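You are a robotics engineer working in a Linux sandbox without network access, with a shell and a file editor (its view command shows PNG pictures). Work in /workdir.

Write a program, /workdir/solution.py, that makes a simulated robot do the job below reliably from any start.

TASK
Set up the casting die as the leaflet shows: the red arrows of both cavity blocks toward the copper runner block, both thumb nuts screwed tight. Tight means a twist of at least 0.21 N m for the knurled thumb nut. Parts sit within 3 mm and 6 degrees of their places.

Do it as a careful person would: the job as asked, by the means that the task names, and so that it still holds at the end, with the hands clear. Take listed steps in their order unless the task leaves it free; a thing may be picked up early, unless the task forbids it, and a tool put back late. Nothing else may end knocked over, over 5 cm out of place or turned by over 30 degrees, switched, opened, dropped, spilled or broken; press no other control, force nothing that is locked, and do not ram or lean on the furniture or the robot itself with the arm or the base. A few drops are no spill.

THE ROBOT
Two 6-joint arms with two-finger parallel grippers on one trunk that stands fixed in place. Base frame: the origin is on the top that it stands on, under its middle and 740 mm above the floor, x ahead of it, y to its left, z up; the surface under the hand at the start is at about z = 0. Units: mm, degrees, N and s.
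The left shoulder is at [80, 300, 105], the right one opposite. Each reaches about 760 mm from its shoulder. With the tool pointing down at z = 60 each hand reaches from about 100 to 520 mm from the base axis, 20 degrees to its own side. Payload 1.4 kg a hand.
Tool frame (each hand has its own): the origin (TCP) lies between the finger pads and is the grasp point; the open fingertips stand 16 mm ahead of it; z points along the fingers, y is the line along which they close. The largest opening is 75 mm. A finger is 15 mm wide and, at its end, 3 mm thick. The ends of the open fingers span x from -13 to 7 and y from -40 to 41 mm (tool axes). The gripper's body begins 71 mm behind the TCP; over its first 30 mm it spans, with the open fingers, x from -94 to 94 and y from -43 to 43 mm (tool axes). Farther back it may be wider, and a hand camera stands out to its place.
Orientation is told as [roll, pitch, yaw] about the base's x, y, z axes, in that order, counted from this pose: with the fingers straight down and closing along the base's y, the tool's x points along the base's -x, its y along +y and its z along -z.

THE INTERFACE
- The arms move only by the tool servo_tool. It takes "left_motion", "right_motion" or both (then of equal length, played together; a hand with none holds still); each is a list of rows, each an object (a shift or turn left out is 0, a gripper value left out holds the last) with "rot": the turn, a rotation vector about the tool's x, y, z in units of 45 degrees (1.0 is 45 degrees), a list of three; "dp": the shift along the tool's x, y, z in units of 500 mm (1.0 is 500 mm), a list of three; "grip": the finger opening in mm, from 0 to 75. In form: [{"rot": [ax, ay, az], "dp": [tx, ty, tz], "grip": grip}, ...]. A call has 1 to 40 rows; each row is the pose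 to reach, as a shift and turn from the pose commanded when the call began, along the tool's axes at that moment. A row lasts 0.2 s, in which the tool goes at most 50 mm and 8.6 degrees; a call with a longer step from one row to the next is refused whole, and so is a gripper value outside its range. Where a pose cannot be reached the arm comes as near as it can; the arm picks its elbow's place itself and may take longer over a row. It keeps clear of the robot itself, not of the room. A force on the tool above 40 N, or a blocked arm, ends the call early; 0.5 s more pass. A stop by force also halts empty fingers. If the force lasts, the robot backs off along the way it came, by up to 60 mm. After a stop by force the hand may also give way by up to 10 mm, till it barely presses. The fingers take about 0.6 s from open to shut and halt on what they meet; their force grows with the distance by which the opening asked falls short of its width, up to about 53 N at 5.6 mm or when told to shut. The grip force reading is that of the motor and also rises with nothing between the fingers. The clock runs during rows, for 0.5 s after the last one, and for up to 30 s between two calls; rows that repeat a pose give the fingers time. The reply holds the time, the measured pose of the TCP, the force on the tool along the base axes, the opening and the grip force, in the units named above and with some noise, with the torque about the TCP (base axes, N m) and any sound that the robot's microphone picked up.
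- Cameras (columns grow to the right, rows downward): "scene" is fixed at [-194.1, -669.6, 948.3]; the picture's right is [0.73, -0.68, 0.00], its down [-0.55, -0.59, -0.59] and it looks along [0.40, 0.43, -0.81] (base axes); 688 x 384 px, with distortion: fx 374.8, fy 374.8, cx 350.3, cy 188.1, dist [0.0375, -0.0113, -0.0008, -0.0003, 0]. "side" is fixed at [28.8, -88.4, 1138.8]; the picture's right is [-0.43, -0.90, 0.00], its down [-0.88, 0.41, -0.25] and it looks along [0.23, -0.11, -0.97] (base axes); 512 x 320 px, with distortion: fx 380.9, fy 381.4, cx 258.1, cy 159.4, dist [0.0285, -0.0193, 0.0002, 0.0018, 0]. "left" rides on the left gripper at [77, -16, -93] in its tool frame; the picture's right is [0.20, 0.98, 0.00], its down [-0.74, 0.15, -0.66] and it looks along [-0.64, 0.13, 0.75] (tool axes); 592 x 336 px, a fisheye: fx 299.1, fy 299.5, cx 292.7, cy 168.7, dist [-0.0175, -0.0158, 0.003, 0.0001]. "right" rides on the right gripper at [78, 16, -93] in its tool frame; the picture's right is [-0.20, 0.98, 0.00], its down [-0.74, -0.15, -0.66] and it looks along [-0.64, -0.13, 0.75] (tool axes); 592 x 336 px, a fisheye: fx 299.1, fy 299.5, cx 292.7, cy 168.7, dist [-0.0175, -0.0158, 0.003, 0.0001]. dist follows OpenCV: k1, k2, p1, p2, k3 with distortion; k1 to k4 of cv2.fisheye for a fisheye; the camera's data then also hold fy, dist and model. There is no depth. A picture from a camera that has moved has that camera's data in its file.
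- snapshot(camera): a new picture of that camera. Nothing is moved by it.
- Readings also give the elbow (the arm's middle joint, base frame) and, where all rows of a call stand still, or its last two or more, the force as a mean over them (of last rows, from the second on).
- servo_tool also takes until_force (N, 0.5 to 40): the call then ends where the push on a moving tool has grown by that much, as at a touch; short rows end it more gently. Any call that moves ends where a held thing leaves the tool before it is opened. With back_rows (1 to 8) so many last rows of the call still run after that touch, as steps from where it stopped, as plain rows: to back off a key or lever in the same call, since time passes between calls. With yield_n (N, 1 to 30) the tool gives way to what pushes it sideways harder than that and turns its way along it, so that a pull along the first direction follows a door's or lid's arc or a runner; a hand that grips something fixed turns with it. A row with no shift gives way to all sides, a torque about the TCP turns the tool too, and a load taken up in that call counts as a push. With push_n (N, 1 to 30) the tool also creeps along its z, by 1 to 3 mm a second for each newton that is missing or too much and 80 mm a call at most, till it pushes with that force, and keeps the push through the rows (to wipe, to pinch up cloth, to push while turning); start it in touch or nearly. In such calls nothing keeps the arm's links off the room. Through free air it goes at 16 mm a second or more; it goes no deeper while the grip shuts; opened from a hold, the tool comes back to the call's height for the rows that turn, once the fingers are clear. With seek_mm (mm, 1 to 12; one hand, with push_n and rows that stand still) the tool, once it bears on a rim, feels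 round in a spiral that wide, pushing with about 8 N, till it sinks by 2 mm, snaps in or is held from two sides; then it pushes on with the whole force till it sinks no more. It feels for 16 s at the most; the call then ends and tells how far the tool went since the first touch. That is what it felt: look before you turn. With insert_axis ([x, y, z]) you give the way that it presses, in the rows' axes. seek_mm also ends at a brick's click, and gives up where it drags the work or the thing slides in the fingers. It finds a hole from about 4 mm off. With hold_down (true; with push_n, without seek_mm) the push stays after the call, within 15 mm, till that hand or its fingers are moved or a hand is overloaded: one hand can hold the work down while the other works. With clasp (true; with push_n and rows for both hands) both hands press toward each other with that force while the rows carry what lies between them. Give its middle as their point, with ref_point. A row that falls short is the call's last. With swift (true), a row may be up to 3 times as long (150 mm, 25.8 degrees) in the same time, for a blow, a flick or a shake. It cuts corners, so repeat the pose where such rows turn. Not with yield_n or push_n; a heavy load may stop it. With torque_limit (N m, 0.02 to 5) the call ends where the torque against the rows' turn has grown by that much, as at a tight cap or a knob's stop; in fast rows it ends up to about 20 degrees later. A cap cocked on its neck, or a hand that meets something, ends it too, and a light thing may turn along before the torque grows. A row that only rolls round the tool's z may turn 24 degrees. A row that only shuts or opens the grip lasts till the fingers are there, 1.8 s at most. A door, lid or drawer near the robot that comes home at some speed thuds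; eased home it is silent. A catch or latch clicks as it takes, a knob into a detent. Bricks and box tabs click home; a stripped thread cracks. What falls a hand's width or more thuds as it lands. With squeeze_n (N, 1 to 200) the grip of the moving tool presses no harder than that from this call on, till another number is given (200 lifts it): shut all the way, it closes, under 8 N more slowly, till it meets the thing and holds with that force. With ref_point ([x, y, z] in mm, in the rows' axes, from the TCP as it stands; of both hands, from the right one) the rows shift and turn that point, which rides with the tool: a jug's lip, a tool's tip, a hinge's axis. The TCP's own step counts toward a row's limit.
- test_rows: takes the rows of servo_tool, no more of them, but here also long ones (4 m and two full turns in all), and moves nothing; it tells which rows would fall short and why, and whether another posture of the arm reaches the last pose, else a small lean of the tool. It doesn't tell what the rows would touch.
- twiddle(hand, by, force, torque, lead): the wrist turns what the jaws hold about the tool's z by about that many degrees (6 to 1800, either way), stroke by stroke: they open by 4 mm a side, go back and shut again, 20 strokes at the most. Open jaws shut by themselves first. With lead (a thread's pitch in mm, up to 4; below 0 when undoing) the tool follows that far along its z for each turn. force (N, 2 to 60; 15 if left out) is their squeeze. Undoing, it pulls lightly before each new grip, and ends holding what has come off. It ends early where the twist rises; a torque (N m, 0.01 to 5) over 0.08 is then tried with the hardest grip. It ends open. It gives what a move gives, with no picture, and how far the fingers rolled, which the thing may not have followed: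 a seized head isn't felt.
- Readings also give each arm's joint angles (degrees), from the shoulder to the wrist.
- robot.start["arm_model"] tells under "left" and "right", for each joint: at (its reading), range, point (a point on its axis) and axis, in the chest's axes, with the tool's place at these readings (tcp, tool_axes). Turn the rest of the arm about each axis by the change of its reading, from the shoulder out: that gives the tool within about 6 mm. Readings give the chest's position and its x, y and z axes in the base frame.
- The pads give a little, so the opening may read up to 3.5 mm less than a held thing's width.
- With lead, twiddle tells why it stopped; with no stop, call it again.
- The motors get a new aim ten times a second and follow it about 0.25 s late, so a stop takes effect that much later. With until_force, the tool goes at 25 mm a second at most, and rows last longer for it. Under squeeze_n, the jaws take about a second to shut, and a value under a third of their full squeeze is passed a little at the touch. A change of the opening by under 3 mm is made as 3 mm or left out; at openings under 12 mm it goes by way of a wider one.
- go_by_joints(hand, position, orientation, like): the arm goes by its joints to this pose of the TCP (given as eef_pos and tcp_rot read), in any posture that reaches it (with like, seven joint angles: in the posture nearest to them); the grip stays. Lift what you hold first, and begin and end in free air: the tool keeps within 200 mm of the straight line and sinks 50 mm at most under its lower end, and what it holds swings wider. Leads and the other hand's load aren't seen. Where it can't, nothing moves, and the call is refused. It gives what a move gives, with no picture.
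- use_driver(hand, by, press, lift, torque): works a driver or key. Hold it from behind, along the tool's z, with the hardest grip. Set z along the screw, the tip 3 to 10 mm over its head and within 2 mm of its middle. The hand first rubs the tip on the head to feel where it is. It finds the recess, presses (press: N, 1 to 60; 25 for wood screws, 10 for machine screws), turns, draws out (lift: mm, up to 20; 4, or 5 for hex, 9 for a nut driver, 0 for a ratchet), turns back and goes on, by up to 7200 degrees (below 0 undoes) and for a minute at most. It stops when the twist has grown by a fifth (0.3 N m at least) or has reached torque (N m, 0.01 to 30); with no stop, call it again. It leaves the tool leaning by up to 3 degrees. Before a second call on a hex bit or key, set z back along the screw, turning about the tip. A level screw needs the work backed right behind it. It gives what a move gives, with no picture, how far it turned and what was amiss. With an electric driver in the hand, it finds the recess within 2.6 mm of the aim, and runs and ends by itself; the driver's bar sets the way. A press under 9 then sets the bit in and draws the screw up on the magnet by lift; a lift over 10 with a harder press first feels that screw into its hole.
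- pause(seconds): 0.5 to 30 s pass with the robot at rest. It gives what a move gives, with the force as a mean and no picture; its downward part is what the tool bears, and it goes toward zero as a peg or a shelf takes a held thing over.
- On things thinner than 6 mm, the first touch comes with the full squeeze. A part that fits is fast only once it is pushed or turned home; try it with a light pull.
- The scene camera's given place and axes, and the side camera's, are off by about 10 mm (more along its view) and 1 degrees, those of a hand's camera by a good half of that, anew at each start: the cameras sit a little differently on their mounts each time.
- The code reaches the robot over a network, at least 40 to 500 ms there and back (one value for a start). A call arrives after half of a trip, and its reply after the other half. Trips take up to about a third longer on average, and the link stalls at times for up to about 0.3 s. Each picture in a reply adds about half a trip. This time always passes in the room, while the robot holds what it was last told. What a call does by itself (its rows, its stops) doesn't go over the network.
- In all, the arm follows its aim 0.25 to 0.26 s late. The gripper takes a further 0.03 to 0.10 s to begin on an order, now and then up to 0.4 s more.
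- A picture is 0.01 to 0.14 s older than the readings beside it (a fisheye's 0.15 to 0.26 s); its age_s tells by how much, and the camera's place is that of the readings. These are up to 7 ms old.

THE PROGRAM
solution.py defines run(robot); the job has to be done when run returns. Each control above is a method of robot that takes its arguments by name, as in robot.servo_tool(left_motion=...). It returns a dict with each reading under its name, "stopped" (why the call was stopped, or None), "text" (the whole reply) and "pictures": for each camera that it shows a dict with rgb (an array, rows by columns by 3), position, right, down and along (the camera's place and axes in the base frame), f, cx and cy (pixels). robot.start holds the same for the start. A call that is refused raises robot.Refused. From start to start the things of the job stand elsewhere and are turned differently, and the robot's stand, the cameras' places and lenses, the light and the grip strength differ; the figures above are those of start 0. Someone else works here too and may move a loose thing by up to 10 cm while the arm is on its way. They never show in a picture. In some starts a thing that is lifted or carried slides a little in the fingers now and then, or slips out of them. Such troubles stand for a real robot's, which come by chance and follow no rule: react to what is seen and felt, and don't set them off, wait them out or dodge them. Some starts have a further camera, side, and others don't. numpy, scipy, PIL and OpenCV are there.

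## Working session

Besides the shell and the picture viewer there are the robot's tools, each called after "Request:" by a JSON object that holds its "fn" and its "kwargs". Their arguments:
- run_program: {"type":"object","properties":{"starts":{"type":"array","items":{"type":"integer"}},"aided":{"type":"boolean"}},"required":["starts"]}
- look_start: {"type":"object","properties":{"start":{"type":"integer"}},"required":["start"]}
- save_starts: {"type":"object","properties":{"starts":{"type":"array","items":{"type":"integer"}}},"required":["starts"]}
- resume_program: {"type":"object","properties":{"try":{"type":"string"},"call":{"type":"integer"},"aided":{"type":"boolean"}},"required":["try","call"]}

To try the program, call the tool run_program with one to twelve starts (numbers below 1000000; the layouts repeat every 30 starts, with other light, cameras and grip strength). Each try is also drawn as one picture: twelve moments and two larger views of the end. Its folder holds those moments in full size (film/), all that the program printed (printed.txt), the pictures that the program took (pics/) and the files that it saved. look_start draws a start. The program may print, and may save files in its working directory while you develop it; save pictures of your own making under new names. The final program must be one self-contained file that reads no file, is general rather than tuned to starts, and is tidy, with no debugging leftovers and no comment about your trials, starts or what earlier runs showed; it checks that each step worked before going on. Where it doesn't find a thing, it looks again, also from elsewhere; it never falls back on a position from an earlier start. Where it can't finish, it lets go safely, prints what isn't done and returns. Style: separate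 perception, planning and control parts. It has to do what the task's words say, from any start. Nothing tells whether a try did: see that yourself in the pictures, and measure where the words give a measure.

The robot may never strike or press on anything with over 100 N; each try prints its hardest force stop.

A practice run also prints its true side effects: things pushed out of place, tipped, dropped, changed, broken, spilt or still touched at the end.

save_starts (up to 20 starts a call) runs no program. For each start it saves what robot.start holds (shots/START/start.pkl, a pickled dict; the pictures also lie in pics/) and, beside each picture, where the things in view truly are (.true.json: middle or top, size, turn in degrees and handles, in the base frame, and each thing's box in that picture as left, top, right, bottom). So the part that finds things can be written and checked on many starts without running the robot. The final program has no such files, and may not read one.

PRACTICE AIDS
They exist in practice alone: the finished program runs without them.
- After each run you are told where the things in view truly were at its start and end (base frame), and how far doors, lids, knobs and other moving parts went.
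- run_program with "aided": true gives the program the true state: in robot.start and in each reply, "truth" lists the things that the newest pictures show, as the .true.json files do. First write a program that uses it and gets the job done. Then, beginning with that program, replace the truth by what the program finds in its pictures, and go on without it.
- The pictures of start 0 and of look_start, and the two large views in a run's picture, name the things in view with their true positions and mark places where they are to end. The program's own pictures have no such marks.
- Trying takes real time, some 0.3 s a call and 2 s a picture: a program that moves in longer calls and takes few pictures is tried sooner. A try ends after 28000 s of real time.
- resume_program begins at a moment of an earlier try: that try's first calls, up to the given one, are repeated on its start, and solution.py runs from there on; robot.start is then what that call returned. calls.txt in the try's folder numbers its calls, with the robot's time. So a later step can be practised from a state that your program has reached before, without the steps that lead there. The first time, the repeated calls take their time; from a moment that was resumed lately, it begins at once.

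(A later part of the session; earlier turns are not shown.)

View /workdir/runs/051_start211/film.png

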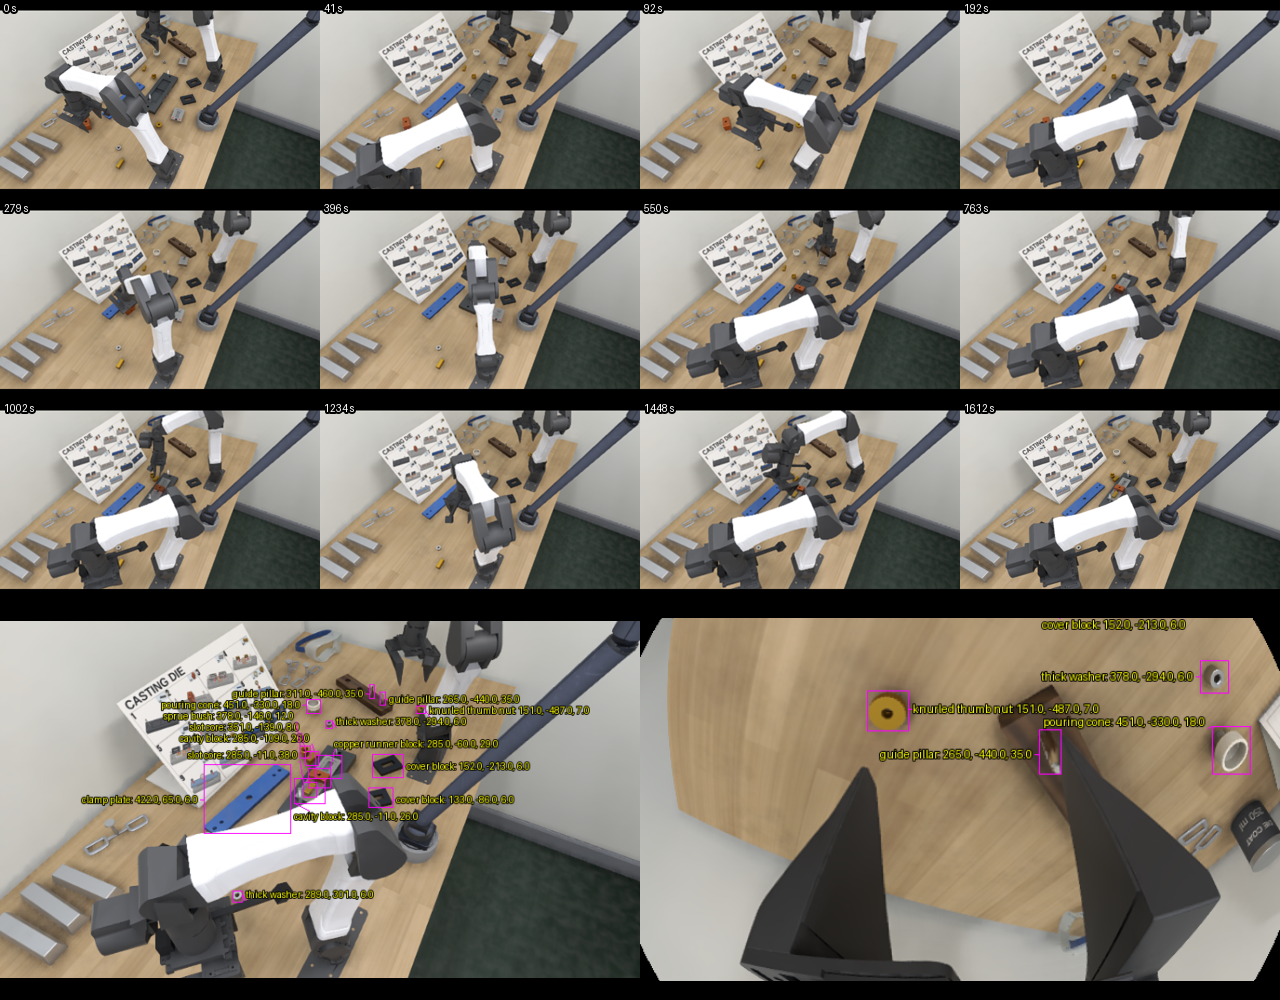

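```bash
cd /workdir && cat src/38_eyes.py
```

```text
# ======================================================================================
# Perception: keeping the world up to date
# ======================================================================================

WELL_BACKED = 0.42


def backed(sightings):
    """Each sighting with its score raised by the best two that agree with it from other pictures."""
    for sighting in sightings:
        others = sorted((other.score for other in sightings
                         if other.kind is sighting.kind and other.rest == sighting.rest
                         and other.picture is not sighting.picture and length(other.middle - sighting.middle) < 9),
                        reverse=True)
        yield sighting, sighting.score + 0.25 * sum(others[:2])


def in_sight(point, within=520):
    """Whether a point in the camera's frame is ahead of it and near enough."""
    return length(point) < within and point[2] > 0.3 * length(point)


class Eyes:
    """Reads pictures into the world."""

    def __init__(self, world):
        self.world, self.doubted = world, []

    @contextlib.contextmanager
    def doubting(self, place):
        """In here nothing is sighted at this place."""
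        self.doubted = [place]
        try:
            yield
        finally:
            self.doubted = []

    def enter(self, picture):
        """Sets the world to the picture's posture and blinds the pixels that the fingers cover."""
        world, side = self.world, picture.side
        world.set_posture(side, *picture.posture)
        view = world.view(side, world.fingers[side])[0]
        fingers = picture.silhouette(finger_shape(picture.gap, inverse(view)[:3, 3]), view)
        picture.blind = (cv2.dilate(fingers, np.ones((5, 5))) | picture.rim) > 0
        picture.grey = (cv2.erode(fingers, np.ones((9, 9))) > picture.rim)

    def find_fingers(self, picture):
        """Learns from the fingers' outlines how the camera sits on the hand."""
        world, side = self.world, picture.side
        world.set_posture(side, *picture.posture)
        picture.blind = picture.rim > 0
        picture.blind[285:] = True
        view, covariance = world.expect(side, world.fingers[side])
        shape = finger_shape(picture.gap, inverse(view)[:3, 3])
        shape.solids = []
        start = view
        for scale in (1.0, 0.2):
            start = start @ from_twist(Edges(picture, shape, start, ()).search(covariance * scale, 45))
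        world.absorb(side, world.fingers[side], match_shape(picture, shape, view, covariance, start=start))

    def blockers(self, picture, view, kind, body=None):
        """The followed bodies that may hide a part of a thing, with their poses in the camera's frame."""
        camera = inverse(self.world.camera(picture.side)[0])
        middle, found = apply(view, kind.middle), []
        for other in self.world.bodies:
            other_view = camera @ self.world.pose(other)
            centre = apply(other_view, other.kind.middle)
            share = np.clip(centre @ middle / (middle @ middle), 0, 1)
            reach = (length(kind.size) + length(other.kind.size)) / 2
            if other is not body and length(centre - share * middle) < reach:
                found.append((other.kind.shape, other_view))
        return found

    def match(self, picture, body):
        """Matches a body where it is expected, and farther round if that fits badly; None if it hardly shows."""
        view, covariance = self.world.expect(picture.side, body)
        if not in_sight(apply(view, body.kind.middle)):
            return None
        blockers = self.blockers(picture, view, body.kind, body)

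        def within(doubt):
            match = match_shape(picture, body.kind.shape, view, doubt, blockers)
            return match if match and (match.seen > 0.3 or len(match.pixels) > 40) else None

        near = within(covariance)
        far = near and near.support < 0.66 and within(self.world.expect(picture.side, body, 0.9)[1])
        if not far:
            return near
        jump = to_twist(inverse(near.view) @ far.view)
        surprise = (jump @ np.linalg.solve(covariance + MODEL_DOUBT, jump)) ** 0.5
        lead = 0.08 + min(0.012 * surprise, 0.12) * (near.support > body.kind.least_support)
        return far if far.support > near.support + lead else near

    def follow(self, picture, bodies, trust=1.0):
        """Takes in where the picture shows these bodies. Returns whether it does, for each that it ought to show."""
        shown = {}
        for body in bodies:
            match = self.match(picture, body)
            if match:
                shown[body] = (match.support * max(body.trust, trust) > body.kind.least_support
                               and self.world.absorb(picture.side, body, match))
                if shown[body] and body.kind is CAVITY and body.parent is None and tilt_of(self.world.pose(body)) < 20:
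                    self.read_arrows(picture, body)
        return shown

    def covered(self, picture, bodies):
        """The pixels of these bodies, with a margin."""
        camera, mask = inverse(self.world.camera(picture.side)[0]), np.zeros_like(picture.rim)
        for body in bodies:
            view = camera @ self.world.pose(body)
            if in_sight(view[:3, 3], np.inf):
                mask |= picture.silhouette(body.kind.shape, view)
        return cv2.dilate(mask, np.ones((5, 5))) > 0

    def accounted_for(self, picture, colours):
        """The pixels of the small bodies. Things may lie on the die, so its parts count only in these colours."""
        mask = np.zeros_like(picture.blind)
        for body in sorted(self.world.bodies, key=lambda body: self.world.pose(body)[2, 3]):
            if body.fitted and body.kind.colour not in colours:
                mask &= ~self.covered(picture, [body])
            elif body.kind not in LANDMARKS:
                mask |= self.covered(picture, [body])
        return mask

    def free_colours(self, picture, kinds):
        """The picture's colours where no followed body accounts for them."""
        taken = self.accounted_for(picture, {kind.colour for kind in kinds})
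        return {name: mask & ~taken for name, mask in picture.colours.items()}

    def sight(self, picture, kinds, fallen=False, widest=3.5, deviation=ON_BENCH, views=None):
        """Everything in the picture that may be a thing of these kinds. With `views` it may lean in any way."""
        world, sightings = self.world, []
        camera, colours = world.camera(picture.side)[0], self.free_colours(picture, kinds)
        for kind in kinds:
            rests = kind.rests if fallen else kind.rests[:kind.usual]
            for patch, rest in itertools.product(patches(colours[kind.colour]), rests):
                floor = self.floor_under(picture, camera, patch, kind)
                score, pose = place_outline(picture, camera, colours, patch, kind, rest, floor, widest) or (0, None)
                if views and score:
                    pose = lean_into(kind, pose, views)
                for pose in kind.lookalikes(rest, pose) if pose is not None else []:
                    view, covariance = world.expect_at(picture.side, kind, pose, deviation)
                    match = match_shape(picture, kind.shape, view, covariance, within=4 if kind in LANDMARKS else 2)
                    if match:
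                        sightings.append(Sighting(kind, rest, pose, score * match.support, picture, match, deviation))
        return sightings

    def sight_riders(self, picture, kinds):
        """The round things that may stand on the loose plate, even where they blend with what is behind them."""
        world, sightings = self.world, []
        camera, colours = world.camera(picture.side)[0], picture.colours
        spots = [apply(world.pose(plate), (x, y, 0)) for plate in world.of_kind(PLATE) if not plate.fitted
                 for x in range(-126, 127, 14) for y in range(-21, 22, 14)]
        for kind, spot in itertools.product((kind for kind in kinds if kind.round), spots):
            pose = kind.resting(STANDING, *spot[:2], 0, PLATE.size[2])
            pixels = picture.project(apply(inverse(camera) @ pose, kind.shape.probes))
            if length(spot - camera[:3, 3]) < 400 and picture.lookup(colours[kind.colour], pixels).mean() > 0.6:
                match = match_shape(picture, kind.shape, *world.expect_at(picture.side, kind, pose, ON_BENCH), within=2)
                if match:
                    pose = kind.resting(STANDING, *(camera @ match.view)[:2, 3], 0, PLATE.size[2])
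                    score = match.support * match.seen
                    sightings.append(Sighting(kind, STANDING, pose, score, picture, match, ON_BENCH))
        return sightings

    def sight_caught(self, picture, kinds):
        """The things that may have dropped into a seat, or part of the way."""
        world, sightings, colours = self.world, [], picture.colours
        for seat in (seat for seat in world.free_seats if seat.kind in kinds):
            kind = seat.kind
            coloured = cv2.dilate(colours[kind.colour].astype(np.uint8), np.ones((5, 5)))
            for height in {6 * round(stage.place[2] / 6) for stage in seat.stages}:
                pose = world.goal_of(seat) @ shift(z=height)
                view, covariance = world.expect_at(picture.side, kind, pose, CAUGHT)
                blockers = self.blockers(picture, view, kind)
                match = in_sight(view[:3, 3], 400) and match_shape(picture, kind.shape, view, covariance, blockers)
                if match and picture.lookup(coloured, match.pixels).mean() > 0.6:
                    score = match.support * match.seen
                    sightings.append(Sighting(kind, STANDING, pose, score, picture, match, CAUGHT, seat))
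        return sightings

    def floor_under(self, picture, camera, patch, kind):
        """The height of what a thing lies on: the bench, one of the big things or a block in the die."""
        floor = 0.0
        for body in self.world.bodies if kind not in LANDMARKS else []:
            if body.kind in LANDMARKS or (body.fitted and not body.kind.round):
                pose = self.world.pose(body)
                top = pose[2, 3] + body.kind.size[2]
                spot = on_level(camera, picture.rays(patch[:, 0].mean(axis=0)), top + min(kind.size) * 0.6)
                if np.all(np.abs(apply(inverse(pose), (*spot, top))[:2]) < np.array(body.kind.size[:2]) / 2):
                    floor = max(floor, top)
        return floor

    def take_landmarks(self, pictures, kinds):
        """Starts following the big things, best sightings first; they also reveal the arms' errors."""
        world, sightings = self.world, []
        for picture in pictures if kinds else []:
            self.enter(picture)
            sightings += self.sight(picture, kinds)
        for sighting in sorted(sightings, key=lambda sighting: -sighting.match.support * sighting.match.seen):
            if sighting.match.support > 0.58 and sighting.match.seen > 0.5:
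                self.enter(sighting.picture)
                self.confirm((world.of_kind(sighting.kind) or [world.add(sighting.kind, sighting.pose)])[0], sighting)

    def confirm(self, body, sighting):
        """Takes a sighting in as one of this body, which may be followed half a turn round."""
        match = sighting.match
        if (inverse(sighting.pose) @ self.world.pose(body))[0, 0] < 0:
            flip = adjoint(turn(z=180))
            match = replace(match, view=match.view @ turn(z=180), information=flip.T @ match.information @ flip,
                            pull=flip.T @ match.pull)
        self.world.absorb(sighting.picture.side, body, match)

    def adopt(self, sighting):
        """Starts following what was sighted."""
        self.enter(sighting.picture)
        body = self.world.add(sighting.kind, sighting.pose, None, sighting.deviation)
        self.confirm(body, sighting)
        return body

    def calibrate(self, side, pictures):
        """Lays the big things on their colours in all of an arm's pictures at once, however wrong its readings are."""
        world, scenes = self.world, []
        slots = slice(world.errors[side]["offset"].start, world.errors[side]["base"].stop)
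        for picture in (picture for picture in pictures if picture.side == side):
            self.enter(picture)
            colours = picture.colours
            for body in world.bodies:
                view, slopes = world.view(side, body)
                if body.kind in LANDMARKS and in_sight(view[:3, 3]):
                    scenes.append((picture, body, view, slopes[:, slots], colours[body.kind.colour]))

        def merit(guesses):
            return sum(colour_fit(picture, body.kind, view, guesses @ slopes.T, mask)
                       for picture, body, view, slopes, mask in scenes) / len(scenes) ** 0.5

        if not scenes:
            return
        guess, matches = narrow_down([merit] * 8, world.covariance[slots, slots]), []
        for picture, body, view, slopes, _ in scenes:
            self.enter(picture)
            view = view @ from_twist(slopes @ guess)
            blockers = self.blockers(picture, view, body.kind, body)
            match = match_shape(picture, body.kind.shape, view, world.expect(side, body)[1], blockers, within=4)
            matches.append((match, picture, body))
        for match, picture, body in sorted((each for each in matches if each[0]), key=lambda each: -each[0].support):
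            if match.support > 0.55 and match.seen > 0.3:
                self.enter(picture)
                world.absorb(side, body, match)

    def sight_all(self, pictures, kinds, sight):
        """The sightings in these pictures with their backing, the best first."""
        sightings = []
        for picture in pictures if kinds else []:
            self.enter(picture)
            sightings += filter(self.vacant, sight(picture, kinds))
        return sorted(backed(sightings), key=lambda pair: -pair[1])

    def take_loose(self, pictures, kinds):
        """Adds the missing bodies of these kinds that the pictures show best."""
        for sighting, backing in self.sight_all(pictures, kinds, self.sight):
            if backing > WELL_BACKED and self.world.missing([sighting.kind]) and self.vacant(sighting):
                self.adopt(sighting)

    def take_stray(self, pictures, kind, near=None):
        """Adds a missing body, however it lies; the rival sightings are each tried against all pictures."""
        verdicts, views, fallen = [], [], partial(self.sight, fallen=True)
        for picture in pictures:
            self.enter(picture)
            views.append((picture, inverse(self.world.camera(picture.side)[0]),
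                          patches(self.free_colours(picture, [kind])[kind.colour])))
        ways = ((fallen, 1.0), (partial(fallen, widest=60), 1.0), (partial(fallen, deviation=ASLANT), 0.8),
                (partial(fallen, deviation=CAUGHT, views=views), 0.75), (self.sight_riders, 1.0),
                (self.sight_caught, 1.0))
        for sight, credit in ways:
            for rival, backing in self.rivals(pictures, kind, sight, near):
                evidence, support = self.trial(rival, pictures)
                margin = 0.01 if backing > kind.least_support + 0.02 else 0.08
                if evidence > 12 and support > kind.least_support + margin:
                    verdicts.append((evidence * credit, rival))
        return self.adopt(max(verdicts, key=lambda verdict: verdict[0])[1]) if verdicts else None

    def rivals(self, pictures, kind, sight, near):
        """The best sightings that differ from each other, with their backing."""
        rivals = []
        for sighting, backing in self.sight_all(pictures, [kind], sight):
            close = near is None or length((sighting.middle - near)[:2]) < 150
            if close and sighting.score > 0.12 and not any(sighting.resembles(rival) for rival, _ in rivals):
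                rivals.append((sighting, backing))
        return rivals[:12]

    def coloured(self, picture, body):
        """For each point of a body that is in sight, whether the picture has the body's colour there."""
        kind, view = body.kind, self.world.view(picture.side, body)[0]
        points = 0.8 * kind.shape.probes + 0.2 * kind.middle
        points = points[unhidden(picture, points, view, self.blockers(picture, view, kind, body))]
        return picture.lookup(picture.colours[kind.colour], picture.project(apply(view, points)))

    def trial(self, sighting, pictures):
        """How much speaks for a sighting in the pictures taken nearest to it, and its mean support there."""
        def distance(picture):
            return length(self.world.chains[picture.side].pose(picture.posture[0])[:3, 3] - sighting.middle)

        evidence, worth, chance, coloured = 0.0, 1e-9, sighting.kind.least_support - 0.1, []
        with self.world.supposing():
            body = self.adopt(sighting)
            for picture in sorted(pictures, key=distance)[:4]:
                self.enter(picture)
                match = self.match(picture, body)
                if match:
                    fits = match.support > chance and self.world.absorb(picture.side, body, match)
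                    evidence += match.worth * min(match.support, 1 if fits else chance)
                    worth += match.worth
                    coloured.extend(self.coloured(picture, body))
            floor = self.world.goal_of(sighting.seat)[2, 3] if sighting.seat else 0.0
            if self.world.bottom(body) < floor - 3 or sum(coloured) < 0.42 * len(coloured):
                return 0.0, 0.0
        return (evidence - chance * worth) * (1.0 if any(sighting.rest) else 1.08), evidence / worth

    def vacant(self, sighting):
        """Whether neither the robot nor a followed body is where this thing was sighted."""
        middle, world = sighting.middle, self.world
        if length(middle[:2]) < 55 or any(length(middle - place) < 25 for place in self.doubted):
            return False
        for chain in world.chains.values():
            if chain.radius(middle) < 55 or np.all(np.abs(middle - chain.foot)[:2] < FOOT_PLATE + 4):
                return False
        for body in [] if sighting.seat else world.bodies:
            outside = np.abs(apply(inverse(world.pose(body)), middle) - body.kind.middle) - np.array(body.kind.size) / 2
            if outside.max() < min(sighting.kind.size) * 0.3:
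                return False
        return True

    def take_pillars(self, pictures):
        """Looks into each hole of the stand for the pillars that are still missing."""
        world = self.world
        for stand in world.of_kind(STAND) if world.missing([PILLAR]) else []:
            spots = [world.pose(stand) @ shift(x, 0, STAND_FLOOR) for x in STAND_HOLES]
            supports = [[] for _ in spots]
            for picture in pictures:
                self.enter(picture)
                view, covariance = world.expect(picture.side, stand)
                for x, support in zip(STAND_HOLES, supports):
                    spot = shift(x, 0, STAND_FLOOR)
                    carry = adjoint(inverse(spot))
                    doubt = carry @ covariance @ carry.T + doubt_about(PILLAR, spot, IN_STAND)
                    match = match_shape(picture, PILLAR.shape, view @ spot, doubt, [(STAND.shape, view)])
                    if match and match.seen > 0.5 and length(match.view[:3, 3]) < 420:
                        support.append(match.support)
            scores = [np.sum(support) / (len(support) + 0.3) for support in supports]
            for index in np.argsort(scores)[::-1]:
                taken = any(length((world.pose(body) - spots[index])[:3, 3]) < 20 for body in world.of_kind(PILLAR))
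                if scores[index] > 0.24 and not taken and world.missing([PILLAR]):
                    world.add(PILLAR, spots[index], stand, IN_STAND)

    def read_arrows(self, picture, body):
        """Votes on which end of a cavity block its red arrows are at, and turns its frame to them."""
        view = self.world.view(picture.side, body)[0]
        tones = np.log(np.float32(picture.rgb) + 6)
        redness = cv2.GaussianBlur(tones[..., 0] - tones[..., 1], (0, 0), 1.0)
        top = CAVITY.shape.points * (0.8, 0.8, 0) + (0, 0, CAVITY.size[2])
        plain = np.median(picture.lookup(redness, picture.project(apply(view, top))))
        for end in (1, -1):
            pixels = picture.project(apply(view, ARROW_SPOTS * (end, 1, 1)))
            red = (picture.lookup(redness, pixels) - plain > 0.15)[picture.shows(pixels)]
            body.arrow_votes += end * (2 * red.sum() - len(red))
        if body.arrow_votes < 0:
            self.world.flip(body)
            body.arrow_votes *= -1
```

```bash
cd /workdir && cat src/68_scout.py && grep -n "" runs/051_start211/trace.txt | sed -n '/1060 DROP/,/1209 TAKE/p' | cut -c1-200
```

```text
# ======================================================================================
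# Control: looking round
# ======================================================================================

# Poses to look from, the inner ones first: bearing (outward), radius, height, roll (outward), pitch.
VIEWS = [(-10, 220, 150, 0, 0), (-30, 330, 190, 0, -15), (-30, 200, 145, -60, 0), (-70, 200, 145, -40, 0),
         (0, 200, 145, -110, 0), (0, 200, 145, -60, 0), (0, 200, 145, 110, 0), (15, 200, 145, 60, 0),
         (35, 330, 190, 0, -15), (60, 290, 145, -110, 0), (90, 290, 145, -110, 0), (60, 330, 190, 0, -15),
         (75, 200, 145, 60, 0)]
MORE_VIEWS = [(bearing, radius, 135, roll, pitch) for bearing in (-55, -20, 15, 50, 85)
              for radius, roll, pitch in ((240, 30, 0), (420, -20, -20))]
PARKINGS = [(bearing, 170, 150, 0, 0) for bearing in (45, 30, 15, 0)]


class Scout:
    """Moves the hands' cameras about to find things, and keeps the idle arm out of the way."""

    def __init__(self, hands, world, eyes, bench):
        self.hands, self.world, self.eyes, self.bench = hands, world, eyes, bench
        self.parked = {side: self.posture(side, PARKINGS[-1]) for side in SIDES}

    def posture(self, side, view):
        bearing, radius, height, roll, pitch = view
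        chain, outward = self.world.chains[side], 1 if side == "left" else -1
        return chain.solve(chain.polar(bearing * outward, radius, height, roll * outward, pitch))

    def park(self, side):
        if np.abs(self.hands[side].arm.goal - self.parked[side]).max() > 1:
            self.hands[side].fly(self.parked[side])

    def hand(self, side):
        """A hand to work with, once the other one is parked."""
        self.park(opposite(side))
        return self.hands[side]

    def hampering(self, side, joints, gap):
        """What the robot's guard costs at a posture with the fingers this far open and the other arm parked."""
        arm = self.hands[side].arm
        cost = arm.known_hampering(joints, gap)
        if cost is None:
            self.hand(side).open_to(gap)
            cost = arm.hampering(joints)
        return cost

    def survey(self):
        """Looks over the whole bench. Close looks at the die tell each arm's errors; then small things are placed."""
        pictures = self.sweep()
        self.eyes.take_landmarks(pictures, LANDMARKS)
        self.chart(pictures)
        places = [self.world.pose(body)[:3, 3] for kind in LANDMARKS for body in self.world.of_kind(kind)]
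        close = [picture for side in SIDES for place in places[:1] for picture in self.look_round(place, side)]
        self.eyes.take_landmarks(close, LANDMARKS)
        for side in SIDES:
            self.eyes.calibrate(side, close + pictures)
        self.world.loosen(4)
        self.read(close + pictures)
        self.chart(close + pictures)
        self.search(LANDMARKS + LOOSE + (PILLAR,))

    def sweep(self):
        """Pictures from all round with both hands, keeping to where the bench has been seen to reach."""
        pictures = []
        for side, hand in self.hands.items():
            hand.arm.jump(self.parked[side])
            hand.sync()
        for side, hand in self.hands.items():
            for view in VIEWS:
                joints = self.posture(side, view)
                if Space(self.world, self.bench, side).room_along([hand.arm.goal, joints, joints], OPEN, None, 15) > 15:
                    hand.check(hand.arm.travel([joints]))
                    pictures.append(hand.picture())
                    self.bench.take(pictures[-1], self.eyes)
            self.park(side)
        return pictures

    def chart(self, pictures):
        """Maps the bench afresh and chooses where the arms wait."""
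        self.bench.forget()
        for picture in pictures:
            self.eyes.enter(picture)
            self.bench.take(picture, self.eyes)
        self.bench.find_clutter(self.world)
        self.sync()
        for side in SIDES:
            space = Space(self.world, self.bench, side)
            postures = (self.posture(side, view) for view in PARKINGS)
            self.parked[side] = max(postures, key=lambda joints: space.room(joints, OPEN)[0])

    def sync(self):
        for hand in self.hands.values():
            hand.sync()

    def follow(self, pictures, bodies=None):
        for picture in pictures:
            self.eyes.enter(picture)
            picture.shown = self.eyes.follow(picture, self.world.bodies if bodies is None else bodies)
        self.sync()

    def read(self, pictures, strays=(), near=None, fallen=False):
        """Finds in these pictures what is missing, and returns it. The kinds `strays` may lie in any way."""
        world, eyes = self.world, self.eyes
        self.follow(pictures)
        known = list(world.bodies)
        eyes.take_landmarks(pictures, world.missing(LANDMARKS))
        eyes.take_pillars(pictures)
        for kind in world.missing(strays) if fallen else []:
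            eyes.take_stray(pictures, kind, near)
        eyes.take_loose(pictures, world.missing(LOOSE))
        for kind in world.missing(strays) if not fallen else []:
            eyes.take_stray(pictures, kind, near)
        found = [body for body in world.bodies if body not in known]
        self.follow(pictures, found)
        return found

    def visit(self, side, postures):
        """The pictures from those of these postures that can be reached."""
        pictures, hand = [], self.hand(side)
        for joints in postures:
            if joints is not None and min(Space(self.world, self.bench, side).room(joints, OPEN)) > 15:
                corners = not self.hampering(side, joints, OPEN) and hand.way_to(joints, OPEN)
                if corners:
                    hand.fly(joints, OPEN, corners)
                    pictures.append(hand.picture())
        return pictures

    def look_round(self, point, side=None):
        """Pictures of a place from three sides."""
        side = side or min(SIDES, key=lambda side: abs(self.world.chains[side].radius(point) - 280))
        chain, space = self.world.chains[side], Space(self.world, self.bench, side, parked=self.parked)

        def posture(roll):
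            for back, height, share, pitch in itertools.product((0, 70, 150), (115, 150), (1, 0.4), (0, -20)):
                radius = max(chain.radius(point) - back, 190)
                joints = chain.solve(chain.polar(chain.bearing(point), radius, height, roll * share, pitch))
                if joints is not None and min(space.room(joints, OPEN)) > 15:
                    return joints
            return None

        return self.visit(side, [posture(roll) for roll in (-75, 0, 75)])

    def search(self, kinds, near=None, fallen=False):
        """Looks for the missing things of these kinds: where one was lost, at the plate, then all over the bench."""
        world, places = self.world, [] if near is None else [near]
        places += [world.middle(plate) for plate in world.of_kind(PLATE) if not plate.fitted]
        for place in places:
            if world.missing(kinds):
                self.read(self.look_round(place), kinds, place, fallen)
        sides = sorted(SIDES, key=lambda side: world.chains[side].radius(places[0]) if places else 0)
        for views, side in itertools.product((MORE_VIEWS, VIEWS), sides):
            if world.missing(kinds):
                pictures = self.visit(side, [self.posture(side, view) for view in views])
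                for body in self.read(pictures, kinds, None, fallen):
                    self.look_closer(body, fallen)

    def look_closer(self, body, fallen):
        """Finds a loose body afresh from near by, where it shows better how it lies."""
        place = self.world.middle(body)
        pictures = self.look_round(place) if body.kind in LOOSE or toppled(self.world.pose(body)) else []
        if len(pictures) > 1:
            self.world.lose(body)
            self.read(pictures, [body.kind], place, fallen)

    def refind(self, body):
        """Looks for a body that is no longer followed.

        If it turns up just where it was, it is hard to see. If that goes on, what is there may be something else.
        """
        place, known = apply(body.origin, body.kind.middle), list(self.world.bodies)
        fallen = body.handled or body.trust > 1
        if body.trust > 1.3:
            with self.eyes.doubting(place):
                self.search([body.kind], place, fallen)
        self.search([body.kind], place, fallen)
        for found in (found for found in self.world.of_kind(body.kind) if found not in known):
            found.handled = body.handled
            if length(self.world.middle(found) - place) < 6:
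                found.trust = min(body.trust * 1.25, 1.6)
```

```bash
cd /workdir && awk '$1>=1040 && $1<=1209' runs/051_start211/trace.txt | cut -c1-200; ls runs/051_start211 | grep ck_r; cat t71.py; cat t93.py
```

```text
1046 TAKE slot core right pitch 0 tilt 0  cost 10.7 7.8 seat [459.5 -183.2 0.2]
  1048 look 4 / 4 0.67/1.00   gap 35.9 w 0.0
  1050 look 4 / 4 0.67/1.00   gap 35.9 w 0.0
  1052 look 2 / 2 0.66/1.00   gap 35.9 w 0.0
  1054 look 2 / 2 0.59/1.00   gap 35.9 w 0.0
1058 DROP slot core bolster [340.9 -129.9 42.5]
1060 TROUBLE forced drop
  1067 READ 3 True []
  1074 READ 3 True []
  1093 READ 9 True []
  1110 READ 8 True [('slot core', '[354.4 -136.0 9.7]', 5)]
  1117 READ 3 True []
  1157 READ 13 True []
  1198 READ 13 True []
1209 TAKE slot core left pitch 0 tilt 0  cost 10.7 8.1 seat [244.9 355.8 0.1]
ck_r1061.pkl
ck_r160.pkl
ck_r467.pkl
ck_r99.pkl
from dev.replay import *
np.set_printoptions(precision=2,suppress=True,linewidth=220)
run,ck=sys.argv[1:3];r,(job,body)=at(run,ck);r.stop=int(sys.argv[3])
body.handled=True;f=Eyes.trial
def g(s,si,p):
    r=f(s,si,p);print('  trial',si.kind.name,si.rest,si.middle.round(),round(si.score,2),np.round(r,2));return r
Eyes.trial=g
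po=G['place_outline'];ims=[]
def h(picture,camera,colours,patch,kind,rest,floor,widest):
    o=po(picture,camera,colours,patch,kind,rest,floor,widest)
    if widest<5 and o: print('outline',patch[:,0].mean(0),cv2.contourArea(patch),o and (round(o[0],2),apply(o[1],kind.middle)))
    if not any(p is picture for p,_ in ims): ims.append((picture,colours[kind.colour]))
    return o
G['place_outline']=h
try: job.scout.refind(body)
except End: pass
print([(b.kind.name,job.world.middle(b)) for b in job.world.of_kind(body.kind)])
montage([np.where(m[...,None],(0,255,0),p.rgb[...,::-1]).astype(np.uint8) for p,m in ims[:6]],'v/f.png',3,1)
from dev.replay import *
np.set_printoptions(precision=2,suppress=True,linewidth=220)
run,ck=sys.argv[1:3];r,(job,body)=at(run,ck);r.stop=int(sys.argv[3]);body.handled=True
f=Eyes.sight
def g(s,p,kinds,**k):
    o=f(s,p,kinds,**k)
    for x in o: print(k.keys(),x.rest,x.middle,round(x.score,2),round(x.match.support,2),s.vacant(x))
    return o
Eyes.sight=g
print(apply(body.origin,body.kind.middle),[(b.kind.name,job.world.middle(b)) for b in job.world.bodies if length(job.world.middle(b)-(276,65,9))<120])
try: job.scout.refind(body)
except End: pass
```

```bash
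cd /workdir && cat src/70_job.py
```

```text
# ======================================================================================
# The job
# ======================================================================================

MOST_TROUBLES = 7    # in one step
MOST_MOVES = 16      # in one step, from one trouble to the next


class Job:
    def __init__(self, robot):
        arms = {side: Arm(robot, side) for side in SIDES}
        first = robot.start["pictures"]
        mounts = {side: inverse(arm.reading) @ camera_pose(first[side]) for side, arm in arms.items()}
        self.world = World({side: arm.chain for side, arm in arms.items()}, mounts)
        eyes, bench = Eyes(self.world), Bench()
        self.hands = {side: Hand(arm, self.world, eyes, bench) for side, arm in arms.items()}
        self.scout = Scout(self.hands, self.world, eyes, bench)
        self.planner = Planner(self.world, bench, self.scout.parked, self.scout.hampering)
        self.nuts = {}
        for side, arm in arms.items():
            eyes.find_fingers(Picture(first[side], side, (arm.joints, np.zeros(6)), arm.gap))

    def do(self):
        self.scout.survey()
        self.work()

    def work(self):
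        for seats in self.world.steps:
            self.persist(self.fill, seats)
        first, second = self.world.steps[-1]
        for seat, action in ((second, Screwing.snug), (first, Screwing.snug), (first, Screwing.tighten),
                             (second, Screwing.tighten), (first, Screwing.tighten)):
            self.persist(self.screw, seat, action)

    def persist(self, action, *arguments):
        """Does a step; after a trouble it puts things in order and goes on."""
        trouble, patience = None, MOST_TROUBLES
        while patience > 0:
            try:
                if trouble:
                    self.recover(trouble)
                return action(*arguments)
            except Stuck:
                raise
            except Trouble as caught:
                print(f"Trouble: {caught}")
                trouble, patience = caught, patience - caught.gravity
        raise trouble

    def recover(self, trouble):
        if trouble.lost in self.world.bodies:
            self.world.lose(trouble.lost)
        if self.world.die:
            self.world.shake(self.world.die, 5 * JOSTLED)
        self.free_hands()
        if trouble.lost:
            self.scout.refind(trouble.lost)

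    def free_hands(self):
        """Draws the hands up out of the work and sets down what they hold."""
        for hand in self.hands.values():
            hand.back_off()
        for side, hand in self.hands.items():
            if hand.load:
                self.put_down(self.planner.set_down(hand.load, side, hand.taken_from))

    def put_down(self, move):
        if not self.scout.hand(move.side).put_down(move):
            self.world.lose(move.body)
            self.scout.refind(move.body)

    def loose(self, kind):
        """The bodies of a kind that are not fitted yet; they are looked for if there are none."""
        if all(body.fitted for body in self.world.of_kind(kind)):
            self.scout.search([kind])
        bodies = [body for body in self.world.of_kind(kind) if not body.fitted]
        if not bodies:
            raise Stuck(f"no {kind.name} is found")
        return bodies

    def fill(self, seats):
        """Fills the seats of one step of the leaflet."""
        self.loose(BOLSTER)
        for _ in range(MOST_MOVES):
            free = [seat for seat in seats if not seat.body]
            if not free:
                return
            self.leave_nuts()
            bodies = self.loose(free[0].kind)
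            dropped_in = [pair for pair in itertools.product(bodies, free) if self.world.sits_in(*pair)]
            if dropped_in and free[0].kind is not NUT:
                self.world.fit(*dropped_in[0])
            else:
                on_the_die = [body for body in bodies if self.world.bottom(body) > 8]
                self.try_move(self.planner.next_move(on_the_die or bodies, free), seats)
        raise Stuck(f"the {seats[0].kind.name} doesn't get to its place")

    def try_move(self, move, seats):
        """Carries a move out; if that fails, the planner learns to avoid its postures."""
        try:
            self.carry_out(move, seats)
        except Barred:
            self.planner.note(move.side, move.postures[move.body.parent == move.side], np.inf)
            raise
        except Trouble as trouble:
            for joints in move.postures if not trouble.lost else ():
                self.planner.note(move.side, joints, 2.0)
            raise

    def carry_out(self, move, seats):
        hand = self.scout.hand(move.side)
        hand.take(move)
        for seat in seats:
            if seat.body is move.body:
                seat.body, move.body.fitted = None, False
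        if not move.seat:
            return self.put_down(move)
        fitting = Fitting(hand, move)
        fitting.insert()
        if move.body.kind is NUT:
            fitting.let_go()
            self.nuts[move.seat] = Screwing(hand, move.seat)
            self.persist(self.screw, move.seat, Screwing.run_down)
        elif not fitting.leave():
            self.confirm(move.seat)

    def confirm(self, seat):
        """Looks at a seat from other sides; a part that isn't seen there counts as lost."""
        body = seat.body
        pictures = self.scout.look_round(self.world.pose(body)[:3, 3])
        self.scout.follow(pictures)
        verdicts = [picture.shown[body] for picture in pictures if body in picture.shown]
        if verdicts and not any(verdicts):
            seat.body = None
            raise Trouble(f"the {body.kind.name} isn't in its seat", body)

    def screw(self, seat, action):
        screwing = self.nuts[seat]
        if not screwing.at_nut:
            self.leave_nuts()
            self.scout.hand(screwing.hand.side)
            screwing.reach()
        action(screwing)

    def leave_nuts(self):
        for screwing in self.nuts.values():
            screwing.leave()

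    def undone(self):
        left = [f"{seat.kind.name} not in place" for seats in self.world.steps for seat in seats if not seat.body]
        tight = sum(screwing.twist >= TIGHT for screwing in self.nuts.values())
        return left + ["thumb nut not tight"] * (NUT.count - tight)

    def withdraw(self):
        self.free_hands()
        for side in SIDES:
            self.scout.park(side)


def run(robot):
    job = Job(robot)
    for action in (job.do, job.withdraw):
        try:
            action()
        except Trouble as trouble:
            print(f"Stopped: {trouble}")
    if job.undone():
        print("Not done: " + ", ".join(job.undone()))
    else:
        twists = " and ".join(f"{screwing.twist:.2f}" for screwing in job.nuts.values())
        print(f"The die is set up; the nuts took {twists} N m.")
```

```bash
cd /workdir && export OMP_NUM_THREADS=1 && python3 t71.py 051_start211 r1061 1068 2>&1 | tail -40 | cut -c1-200
```

```text
outline [289.48  75.1 ] 1351.5 (0.74, array([ 356.21, -138.43,    7.7 ]))
outline [289.48  75.1 ] 1351.5 (0.46, array([ 352.08, -141.27,   18.7 ]))
outline [249.48 109.95] 376.5 (0.41, array([ 394.09, -142.76,    9.5 ]))
outline [249.48 109.95] 376.5 (0.41, array([ 380.97, -145.94,   18.7 ]))
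outline [274.71  62.04] 1456.0 (0.71, array([ 353.98, -136.77,    9.5 ]))
outline [274.71  62.04] 1456.0 (0.7, array([ 355.89, -136.51,    7.7 ]))
outline [274.71  62.04] 1456.0 (0.51, array([ 349.32, -129.14,   18.7 ]))
  trial slot core (0, 0) [ 354. -137.   10.] 0.26 [30.09  0.39]
  trial slot core (0, 0) [ 354. -137.   10.] 0.26 [30.09  0.39]
outline [551.81 164.3 ] 133.5 (0.43, array([693.21, -40.99,   9.5 ]))
outline [551.81 164.3 ] 133.5 (0.45, array([705.87, -42.24,   7.7 ]))
outline [324.8  112.52] 400.0 (0.46, array([ 383.08, -143.53,   18.7 ]))
outline [289.48  75.1 ] 1351.5 (0.74, array([ 355.25, -137.03,    9.5 ]))
outline [289.48  75.1 ] 1351.5 (0.74, array([ 356.21, -138.43,    7.7 ]))
outline [289.48  75.1 ] 1351.5 (0.46, array([ 352.08, -141.27,   18.7 ]))
outline [249.48 109.95] 376.5 (0.41, array([ 394.09, -142.76,    9.5 ]))
outline [249.48 109.95] 376.5 (0.41, array([ 380.97, -145.94,   18.7 ]))
outline [274.71  62.04] 1456.0 (0.71, array([ 353.98, -136.77,    9.5 ]))
outline [274.71  62.04] 1456.0 (0.7, array([ 355.89, -136.51,    7.7 ]))
outline [274.71  62.04] 1456.0 (0.51, array([ 349.32, -129.14,   18.7 ]))
  trial slot core (0, 0) [ 354. -137.   10.] 0.37 [0. 0.]
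  trial slot core (90, 0) [ 352. -141.   19.] 0.19 [0. 0.]
  trial slot core (90, 0) [ 352. -141.   19.] 0.13 [0. 0.]
outline [551.81 164.3 ] 133.5 (0.43, array([693.21, -40.99,   9.5 ]))
outline [551.81 164.3 ] 133.5 (0.45, array([705.87, -42.24,   7.7 ]))
outline [324.8  112.52] 400.0 (0.46, array([ 383.08, -143.53,   18.7 ]))
outline [289.48  75.1 ] 1351.5 (0.74, array([ 355.25, -137.03,    9.5 ]))
outline [289.48  75.1 ] 1351.5 (0.74, array([ 356.21, -138.43,    7.7 ]))
outline [289.48  75.1 ] 1351.5 (0.46, array([ 352.08, -141.27,   18.7 ]))
outline [249.48 109.95] 376.5 (0.41, array([ 394.09, -142.76,    9.5 ]))
outline [249.48 109.95] 376.5 (0.41, array([ 380.97, -145.94,   18.7 ]))
outline [274.71  62.04] 1456.0 (0.71, array([ 353.98, -136.77,    9.5 ]))
outline [274.71  62.04] 1456.0 (0.7, array([ 355.89, -136.51,    7.7 ]))
outline [274.71  62.04] 1456.0 (0.51, array([ 349.32, -129.14,   18.7 ]))
  trial slot core (0, 0) [ 392. -147.   12.] 0.17 [0. 0.]
outline [551.81 164.3 ] 133.5 (0.43, array([693.21, -40.99,   9.5 ]))
outline [289.48  75.1 ] 1351.5 (0.74, array([ 355.25, -137.03,    9.5 ]))
outline [249.48 109.95] 376.5 (0.41, array([ 394.09, -142.76,    9.5 ]))
outline [274.71  62.04] 1456.0 (0.71, array([ 353.98, -136.77,    9.5 ]))
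[('slot core', array([244.89, 355.82,   9.56]))]
```

View /workdir/v/f.png

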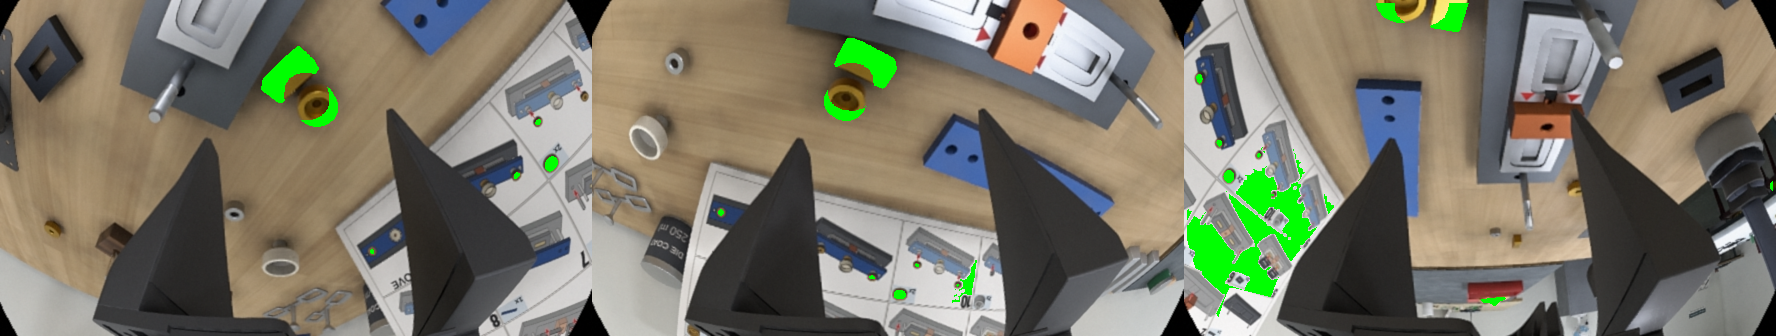

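```bash
cd /workdir && cat src/24_kinds.py && cat src/36_finder.py
```

```text
STANDING = (0, 0)


@dataclass(eq=False)
class Kind:
    """A sort of thing on the bench. Its frame is at the middle of its foot, x along the die."""
    name: str
    shape: Shape
    count: int
    colour: str
    size: tuple
    period: float                # the turn about z after which it looks the same; 0 if it is round
    weight: float = 0.0
    grip_height: float = 0.0     # where the pads take it, above its foot
    bite: float = 0.0            # how far the fingertips reach past that point
    closings: tuple = (0,)       # the turns of the hand in which it can be taken; 0 closes along its y
    rests: tuple = (STANDING,)   # the tilts about y and x in which it may lie, the usual ones first
    usual: int = 1               # how many of them need no fall
    tipping: float = 14.0        # let go at up to this tilt, it drops onto its foot
    reversible: bool = False     # whether it looks the same upside down
    least_support: float = 0.4   # the share of its edges that a picture has to bear out

    @property
    def round(self):
        return self.period == 0

    @property
    def middle(self):
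        return np.array([0, 0, self.size[2] / 2])

    @property
    def sides(self):
        """The rests in which it lies on a side."""
        return [rest for rest in self.rests if 90 in np.abs(rest)]

    @cached_property
    def spins(self):
        """The turns after which it looks the same."""
        flips = [np.eye(4)] + [shift(z=self.size[2]) @ turn(y=180)] * self.reversible
        return np.array([flip @ turn(z=angle) for flip in flips for angle in np.arange(0, 360, self.period or 15)])

    def on_floor(self, pose, floor=0.0):
        """A pose raised or lowered till the thing touches the floor."""
        return shift(z=floor - apply(pose, self.shape.corners)[:, 2].min()) @ pose

    def resting(self, rest, x, y, yaw, floor=0.0):
        """Its pose when it lies in one of its rests (tilts about y and x), its middle over x, y."""
        return self.on_floor(flat(x, y, yaw) @ turn(y=rest[0]) @ turn(x=rest[1]) @ shift(*-self.middle), floor)

    def lookalikes(self, rest, pose):
        """The poses in a rest that have the outline of this one."""
        if self.round or self.reversible or rest[0] == 180 or not any(rest):
            return [pose]
        upward = np.round(self.resting(rest, 0, 0, 0)[2, :3])
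        return [pose, pose @ shift(*self.middle) @ turn(*180 * upward) @ shift(*-self.middle)]


BLOCK_RESTS = ((0, 0), (0, 90), (90, 0), (180, 0))

BOLSTER = Kind("bolster", bolster_shape(), 1, "grey", (270, 90, 22), 180)
STAND = Kind("pin stand", stand_shape(), 1, "brown", (220, 52, 22), 180)
PLATE = Kind("clamp plate", plate_shape(), 1, "blue", (264, 52, 12), 180, 5.0, 7.5, 4.5,
             rests=BLOCK_RESTS[:1], reversible=True)
COPPER = Kind("copper runner block", copper_shape(), 1, "copper", (28, 50, 38), 180, 5.0, 29, 9, (0, 90), BLOCK_RESTS)
CAVITY = Kind("cavity block", cavity_shape(), 2, "pale", (69.8, 49.4, 20), 360, 5.2, 14.5, 5, (0, 180),
              BLOCK_RESTS + ((0, -90), (-90, 0)))
CORE = Kind("slot core", core_shape(), 2, "brass", (37.4, 15.4, 19), 180, 0.9, 14, 4, (0, 90), BLOCK_RESTS[:3],
            least_support=0.36)
COVER = Kind("cover block", cover_shape(), 2, "dark", (69.1, 49.8, 12), 180, 2.6, 7.5, 4,
             rests=BLOCK_RESTS[:3], reversible=True)
PILLAR = Kind("guide pillar", turned_shape([(4, 0, 2, 5), (5, 2, 60, 5), (5, 60, 62, 4)]), 2, "pale",
              (10, 10, 62), 0, 0.4, 52, 8, rests=((90, 0),), tipping=0, reversible=True, least_support=0.33)
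BUSH = Kind("sprue bush", turned_shape([(7, 0, 11.5, 7), (13.7, 11.5, 24, 13.7)], 9.7), 1, "brass",
            (27.4, 27.4, 24), 0, 0.5, 18.5, 3.5, rests=((0, 0), (90, 0), (60, 0), (180, 0)), usual=3, tipping=9)
CONE = Kind("pouring cone", turned_shape([(8.3, 0, 12, 8.3), (20.7, 20.7, 36, 20.7)], 17.2), 1, "pale",
            (41.4, 41.4, 36), 0, 0.5, 29, 7, rests=((0, 0), (90, 0), (59, 0), (180, 0)), usual=3, tipping=7)
WASHER = Kind("thick washer", turned_shape([(9.9, 0, 11.7, 9.9)], 4.5, 4.5), 2, "pale",
              (19.8, 19.8, 11.7), 0, 0.2, 7.5, 4, rests=((0, 0), (90, 0)), reversible=True, least_support=0.37)
NUT = Kind("thumb nut", turned_shape([(7.5, 0, 5, 7.5), (14.7, 5, 14, 14.7)], 4.4, 4.4), 2, "brass",
           (29, 29, 14), 0, 0.5, 9, 5.5, rests=((0, 0), (90, 0), (180, 0)))

LANDMARKS = (BOLSTER, PLATE, STAND)
LOOSE = (COPPER, CAVITY, CORE, COVER, BUSH, CONE, WASHER, NUT)
# ======================================================================================
# Perception: finding things that are not followed yet
# ======================================================================================


@dataclass
class Sighting:
    kind: Kind
    rest: tuple
    pose: np.ndarray
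    score: float
    picture: Picture
    match: Match
    deviation: np.ndarray
    seat: Seat = None            # the one that it has dropped into

    @property
    def middle(self):
        return apply(self.pose, self.kind.middle)

    def resembles(self, other):
        return (self.rest == other.rest and length(self.middle - other.middle) < 5
                and self.pose[:3, 2] @ other.pose[:3, 2] > 0.9)


def on_level(camera, rays, z):
    """Where rays given in the camera's frame meet a level plane."""
    rays = rays @ camera[:3, :3].T
    return camera[:2, 3] + rays[..., :2] * ((z - camera[2, 3]) / np.minimum(rays[..., 2], -0.05))[..., None]


def patches(mask, least=25):
    """The outlines of a mask's connected patches."""
    mask = cv2.morphologyEx(mask.astype(np.uint8), cv2.MORPH_CLOSE, np.ones((3, 3)))
    contours, _ = cv2.findContours(cv2.morphologyEx(mask, cv2.MORPH_OPEN, np.ones((2, 2))),
                                   cv2.RETR_EXTERNAL, cv2.CHAIN_APPROX_NONE)
    return [contour for contour in contours if cv2.contourArea(contour) >= least]


def shadow_of(kind, pose, eye, level):
    """The outline that a thing throws on a level plane as seen from `eye`."""
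    corners = apply(pose, kind.shape.corners[kind.shape.corners[:, 2] <= kind.size[2] + 0.1])
    points = eye[:2] + (corners[:, :2] - eye[:2]) * ((level - eye[2]) / (corners[:, 2:] - eye[2]))
    return cv2.convexHull(points.astype(np.float32))[:, 0]


def colour_fit(picture, kind, view, twists, mask):
    """For each twist of a big thing, how well its top lies on its colour and the bench round it beside that."""
    half = np.array(kind.size) / 2
    grid = np.array(list(itertools.product(np.linspace(-1, 1, 7), (-1, 1), (0,))))
    ends = np.array([(-1, 0, 0), (1, 0, 0)])
    inside = np.vstack([grid, ends]) * (half - 7) + (0, 0, kind.size[2])
    points = np.vstack([inside, np.vstack([grid, ends]) * (half + 8 + kind.size[2])])
    moved = points + twists[:, None, :3] + np.cross(twists[:, None, 3:] * RAD, points)
    verdicts = np.where(picture.blind, 0, np.where(mask, 1, -1)).astype(np.int8)
    verdicts = picture.lookup(verdicts, picture.project(apply(view, moved)))
    return verdicts[:, :len(inside)].mean(axis=1) - np.maximum(verdicts[:, len(inside):], 0).mean(axis=1)


def place_outline(picture, camera, colours, patch, kind, rest, floor, widest):
    """Slides and turns a thing's outline over a patch of its colour: the best pose and its score, or None.

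    The patch may be up to `widest` times as large as the outline.
    """
    eye, level = camera[:3, 3], apply(kind.resting(rest, 0, 0, 0, floor), kind.middle)[2]
    border = on_level(camera, picture.rays(patch[:, 0]), level)
    middle = (border.min(axis=0) + border.max(axis=0)) / 2
    area = cv2.contourArea(shadow_of(kind, kind.resting(rest, *middle, 0, floor), eye, level))
    share = cv2.contourArea(border.astype(np.float32)) / area
    if length(middle - eye[:2]) > 2.2 * (eye[2] - level) or not 0.3 < share < widest:
        return None

    cell = area ** 0.5 / 18
    reach = int((length(kind.size) * 0.5 + kind.size[2] * 0.6) / cell) + 4
    low, high = border.min(axis=0) - reach * cell, border.max(axis=0) + reach * cell
    grid = np.stack(np.meshgrid(*(np.arange(a, b, cell) for a, b in zip(low, high)), [level]), axis=-1)[:, :, 0]
    pixels = picture.project(apply(inverse(camera), grid))
    filled = cv2.drawContours(colours[kind.colour].astype(np.uint8), [patch], 0, 1, -1) > 0
    cases = [filled, colours["wood"], picture.blind]
    inside = picture.sample(np.select(cases, [1, -1, 0], -0.2).astype(np.float32), pixels)
    outside = picture.sample(np.select(cases, [-1, 1, 0], 0.5).astype(np.float32), pixels)

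    yaws = np.arange(0, 360 if kind.round else 180, 4 if kind in LANDMARKS else 12)
    if kind.round and rest[0] % 180 == 0:
        yaws = yaws[:1]
    best = (0.0, None)
    for yaw in yaws:
        outline = (shadow_of(kind, kind.resting(rest, *middle, yaw, floor), eye, level) - middle) / cell + reach
        core = np.zeros((2 * reach + 1,) * 2, np.float32)
        cv2.fillConvexPoly(core, (outline * 16 + 0.5).astype(np.int32), 1, shift=4)
        ring = cv2.dilate(core, np.ones((7, 7))) - core
        scores = (cv2.matchTemplate(inside, core / core.sum(), cv2.TM_CCORR)
                  + cv2.matchTemplate(outside, ring / max(ring.sum(), 1), cv2.TM_CCORR)) / 2
        _, score, _, place = cv2.minMaxLoc(scores)
        if score > best[0]:
            best = (score, kind.resting(rest, *(low + (np.array(place) + reach) * cell), yaw, floor))
    return best if best[0] > 0.4 else None


def lean_into(kind, pose, views):
    """Shifts and tilts a thing till its outline fits a patch in several pictures at once; None if they lack one.

    Each view is a picture, the base frame as its camera has it, and the patches of the thing's colour.
    """
    middle, bearings, outlines = apply(pose, kind.middle), heading(np.arange(0, 360, 22.5)), []
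    corners = apply(pose, kind.shape.corners[ConvexHull(kind.shape.corners).vertices]) - middle
    for picture, base, found in sorted(views, key=lambda view: length(apply(view[1], middle))):
        pixel = tuple(picture.project(apply(base, middle)))
        depths = [cv2.pointPolygonTest(patch, pixel, True) for patch in found]
        if max(depths, default=-np.inf) > -8 and len(outlines) < 4:
            outlines.append((picture, base, (found[np.argmax(depths)][:, 0] @ bearings).max(axis=0)))

    def merit(tolerance, guesses):
        turns = Rotation.from_rotvec(guesses[:, 3:], degrees=True).as_matrix()
        points = corners @ turns.transpose(0, 2, 1) + middle + guesses[:, None, :3]
        misfits = np.array([(picture.project(apply(base, points)) @ bearings).max(axis=1) - extents
                            for picture, base, extents in outlines])
        return np.mean(1 / (1 + (misfits / tolerance) ** 2), axis=(0, 2))

    if len(outlines) < 2:
        return None
    twist = narrow_down([partial(merit, tolerance) for tolerance in np.geomspace(12, 2, 7)], np.diag(LEANING ** 2))
    return shift(*middle) @ from_twist(twist) @ shift(*-middle) @ pose
```

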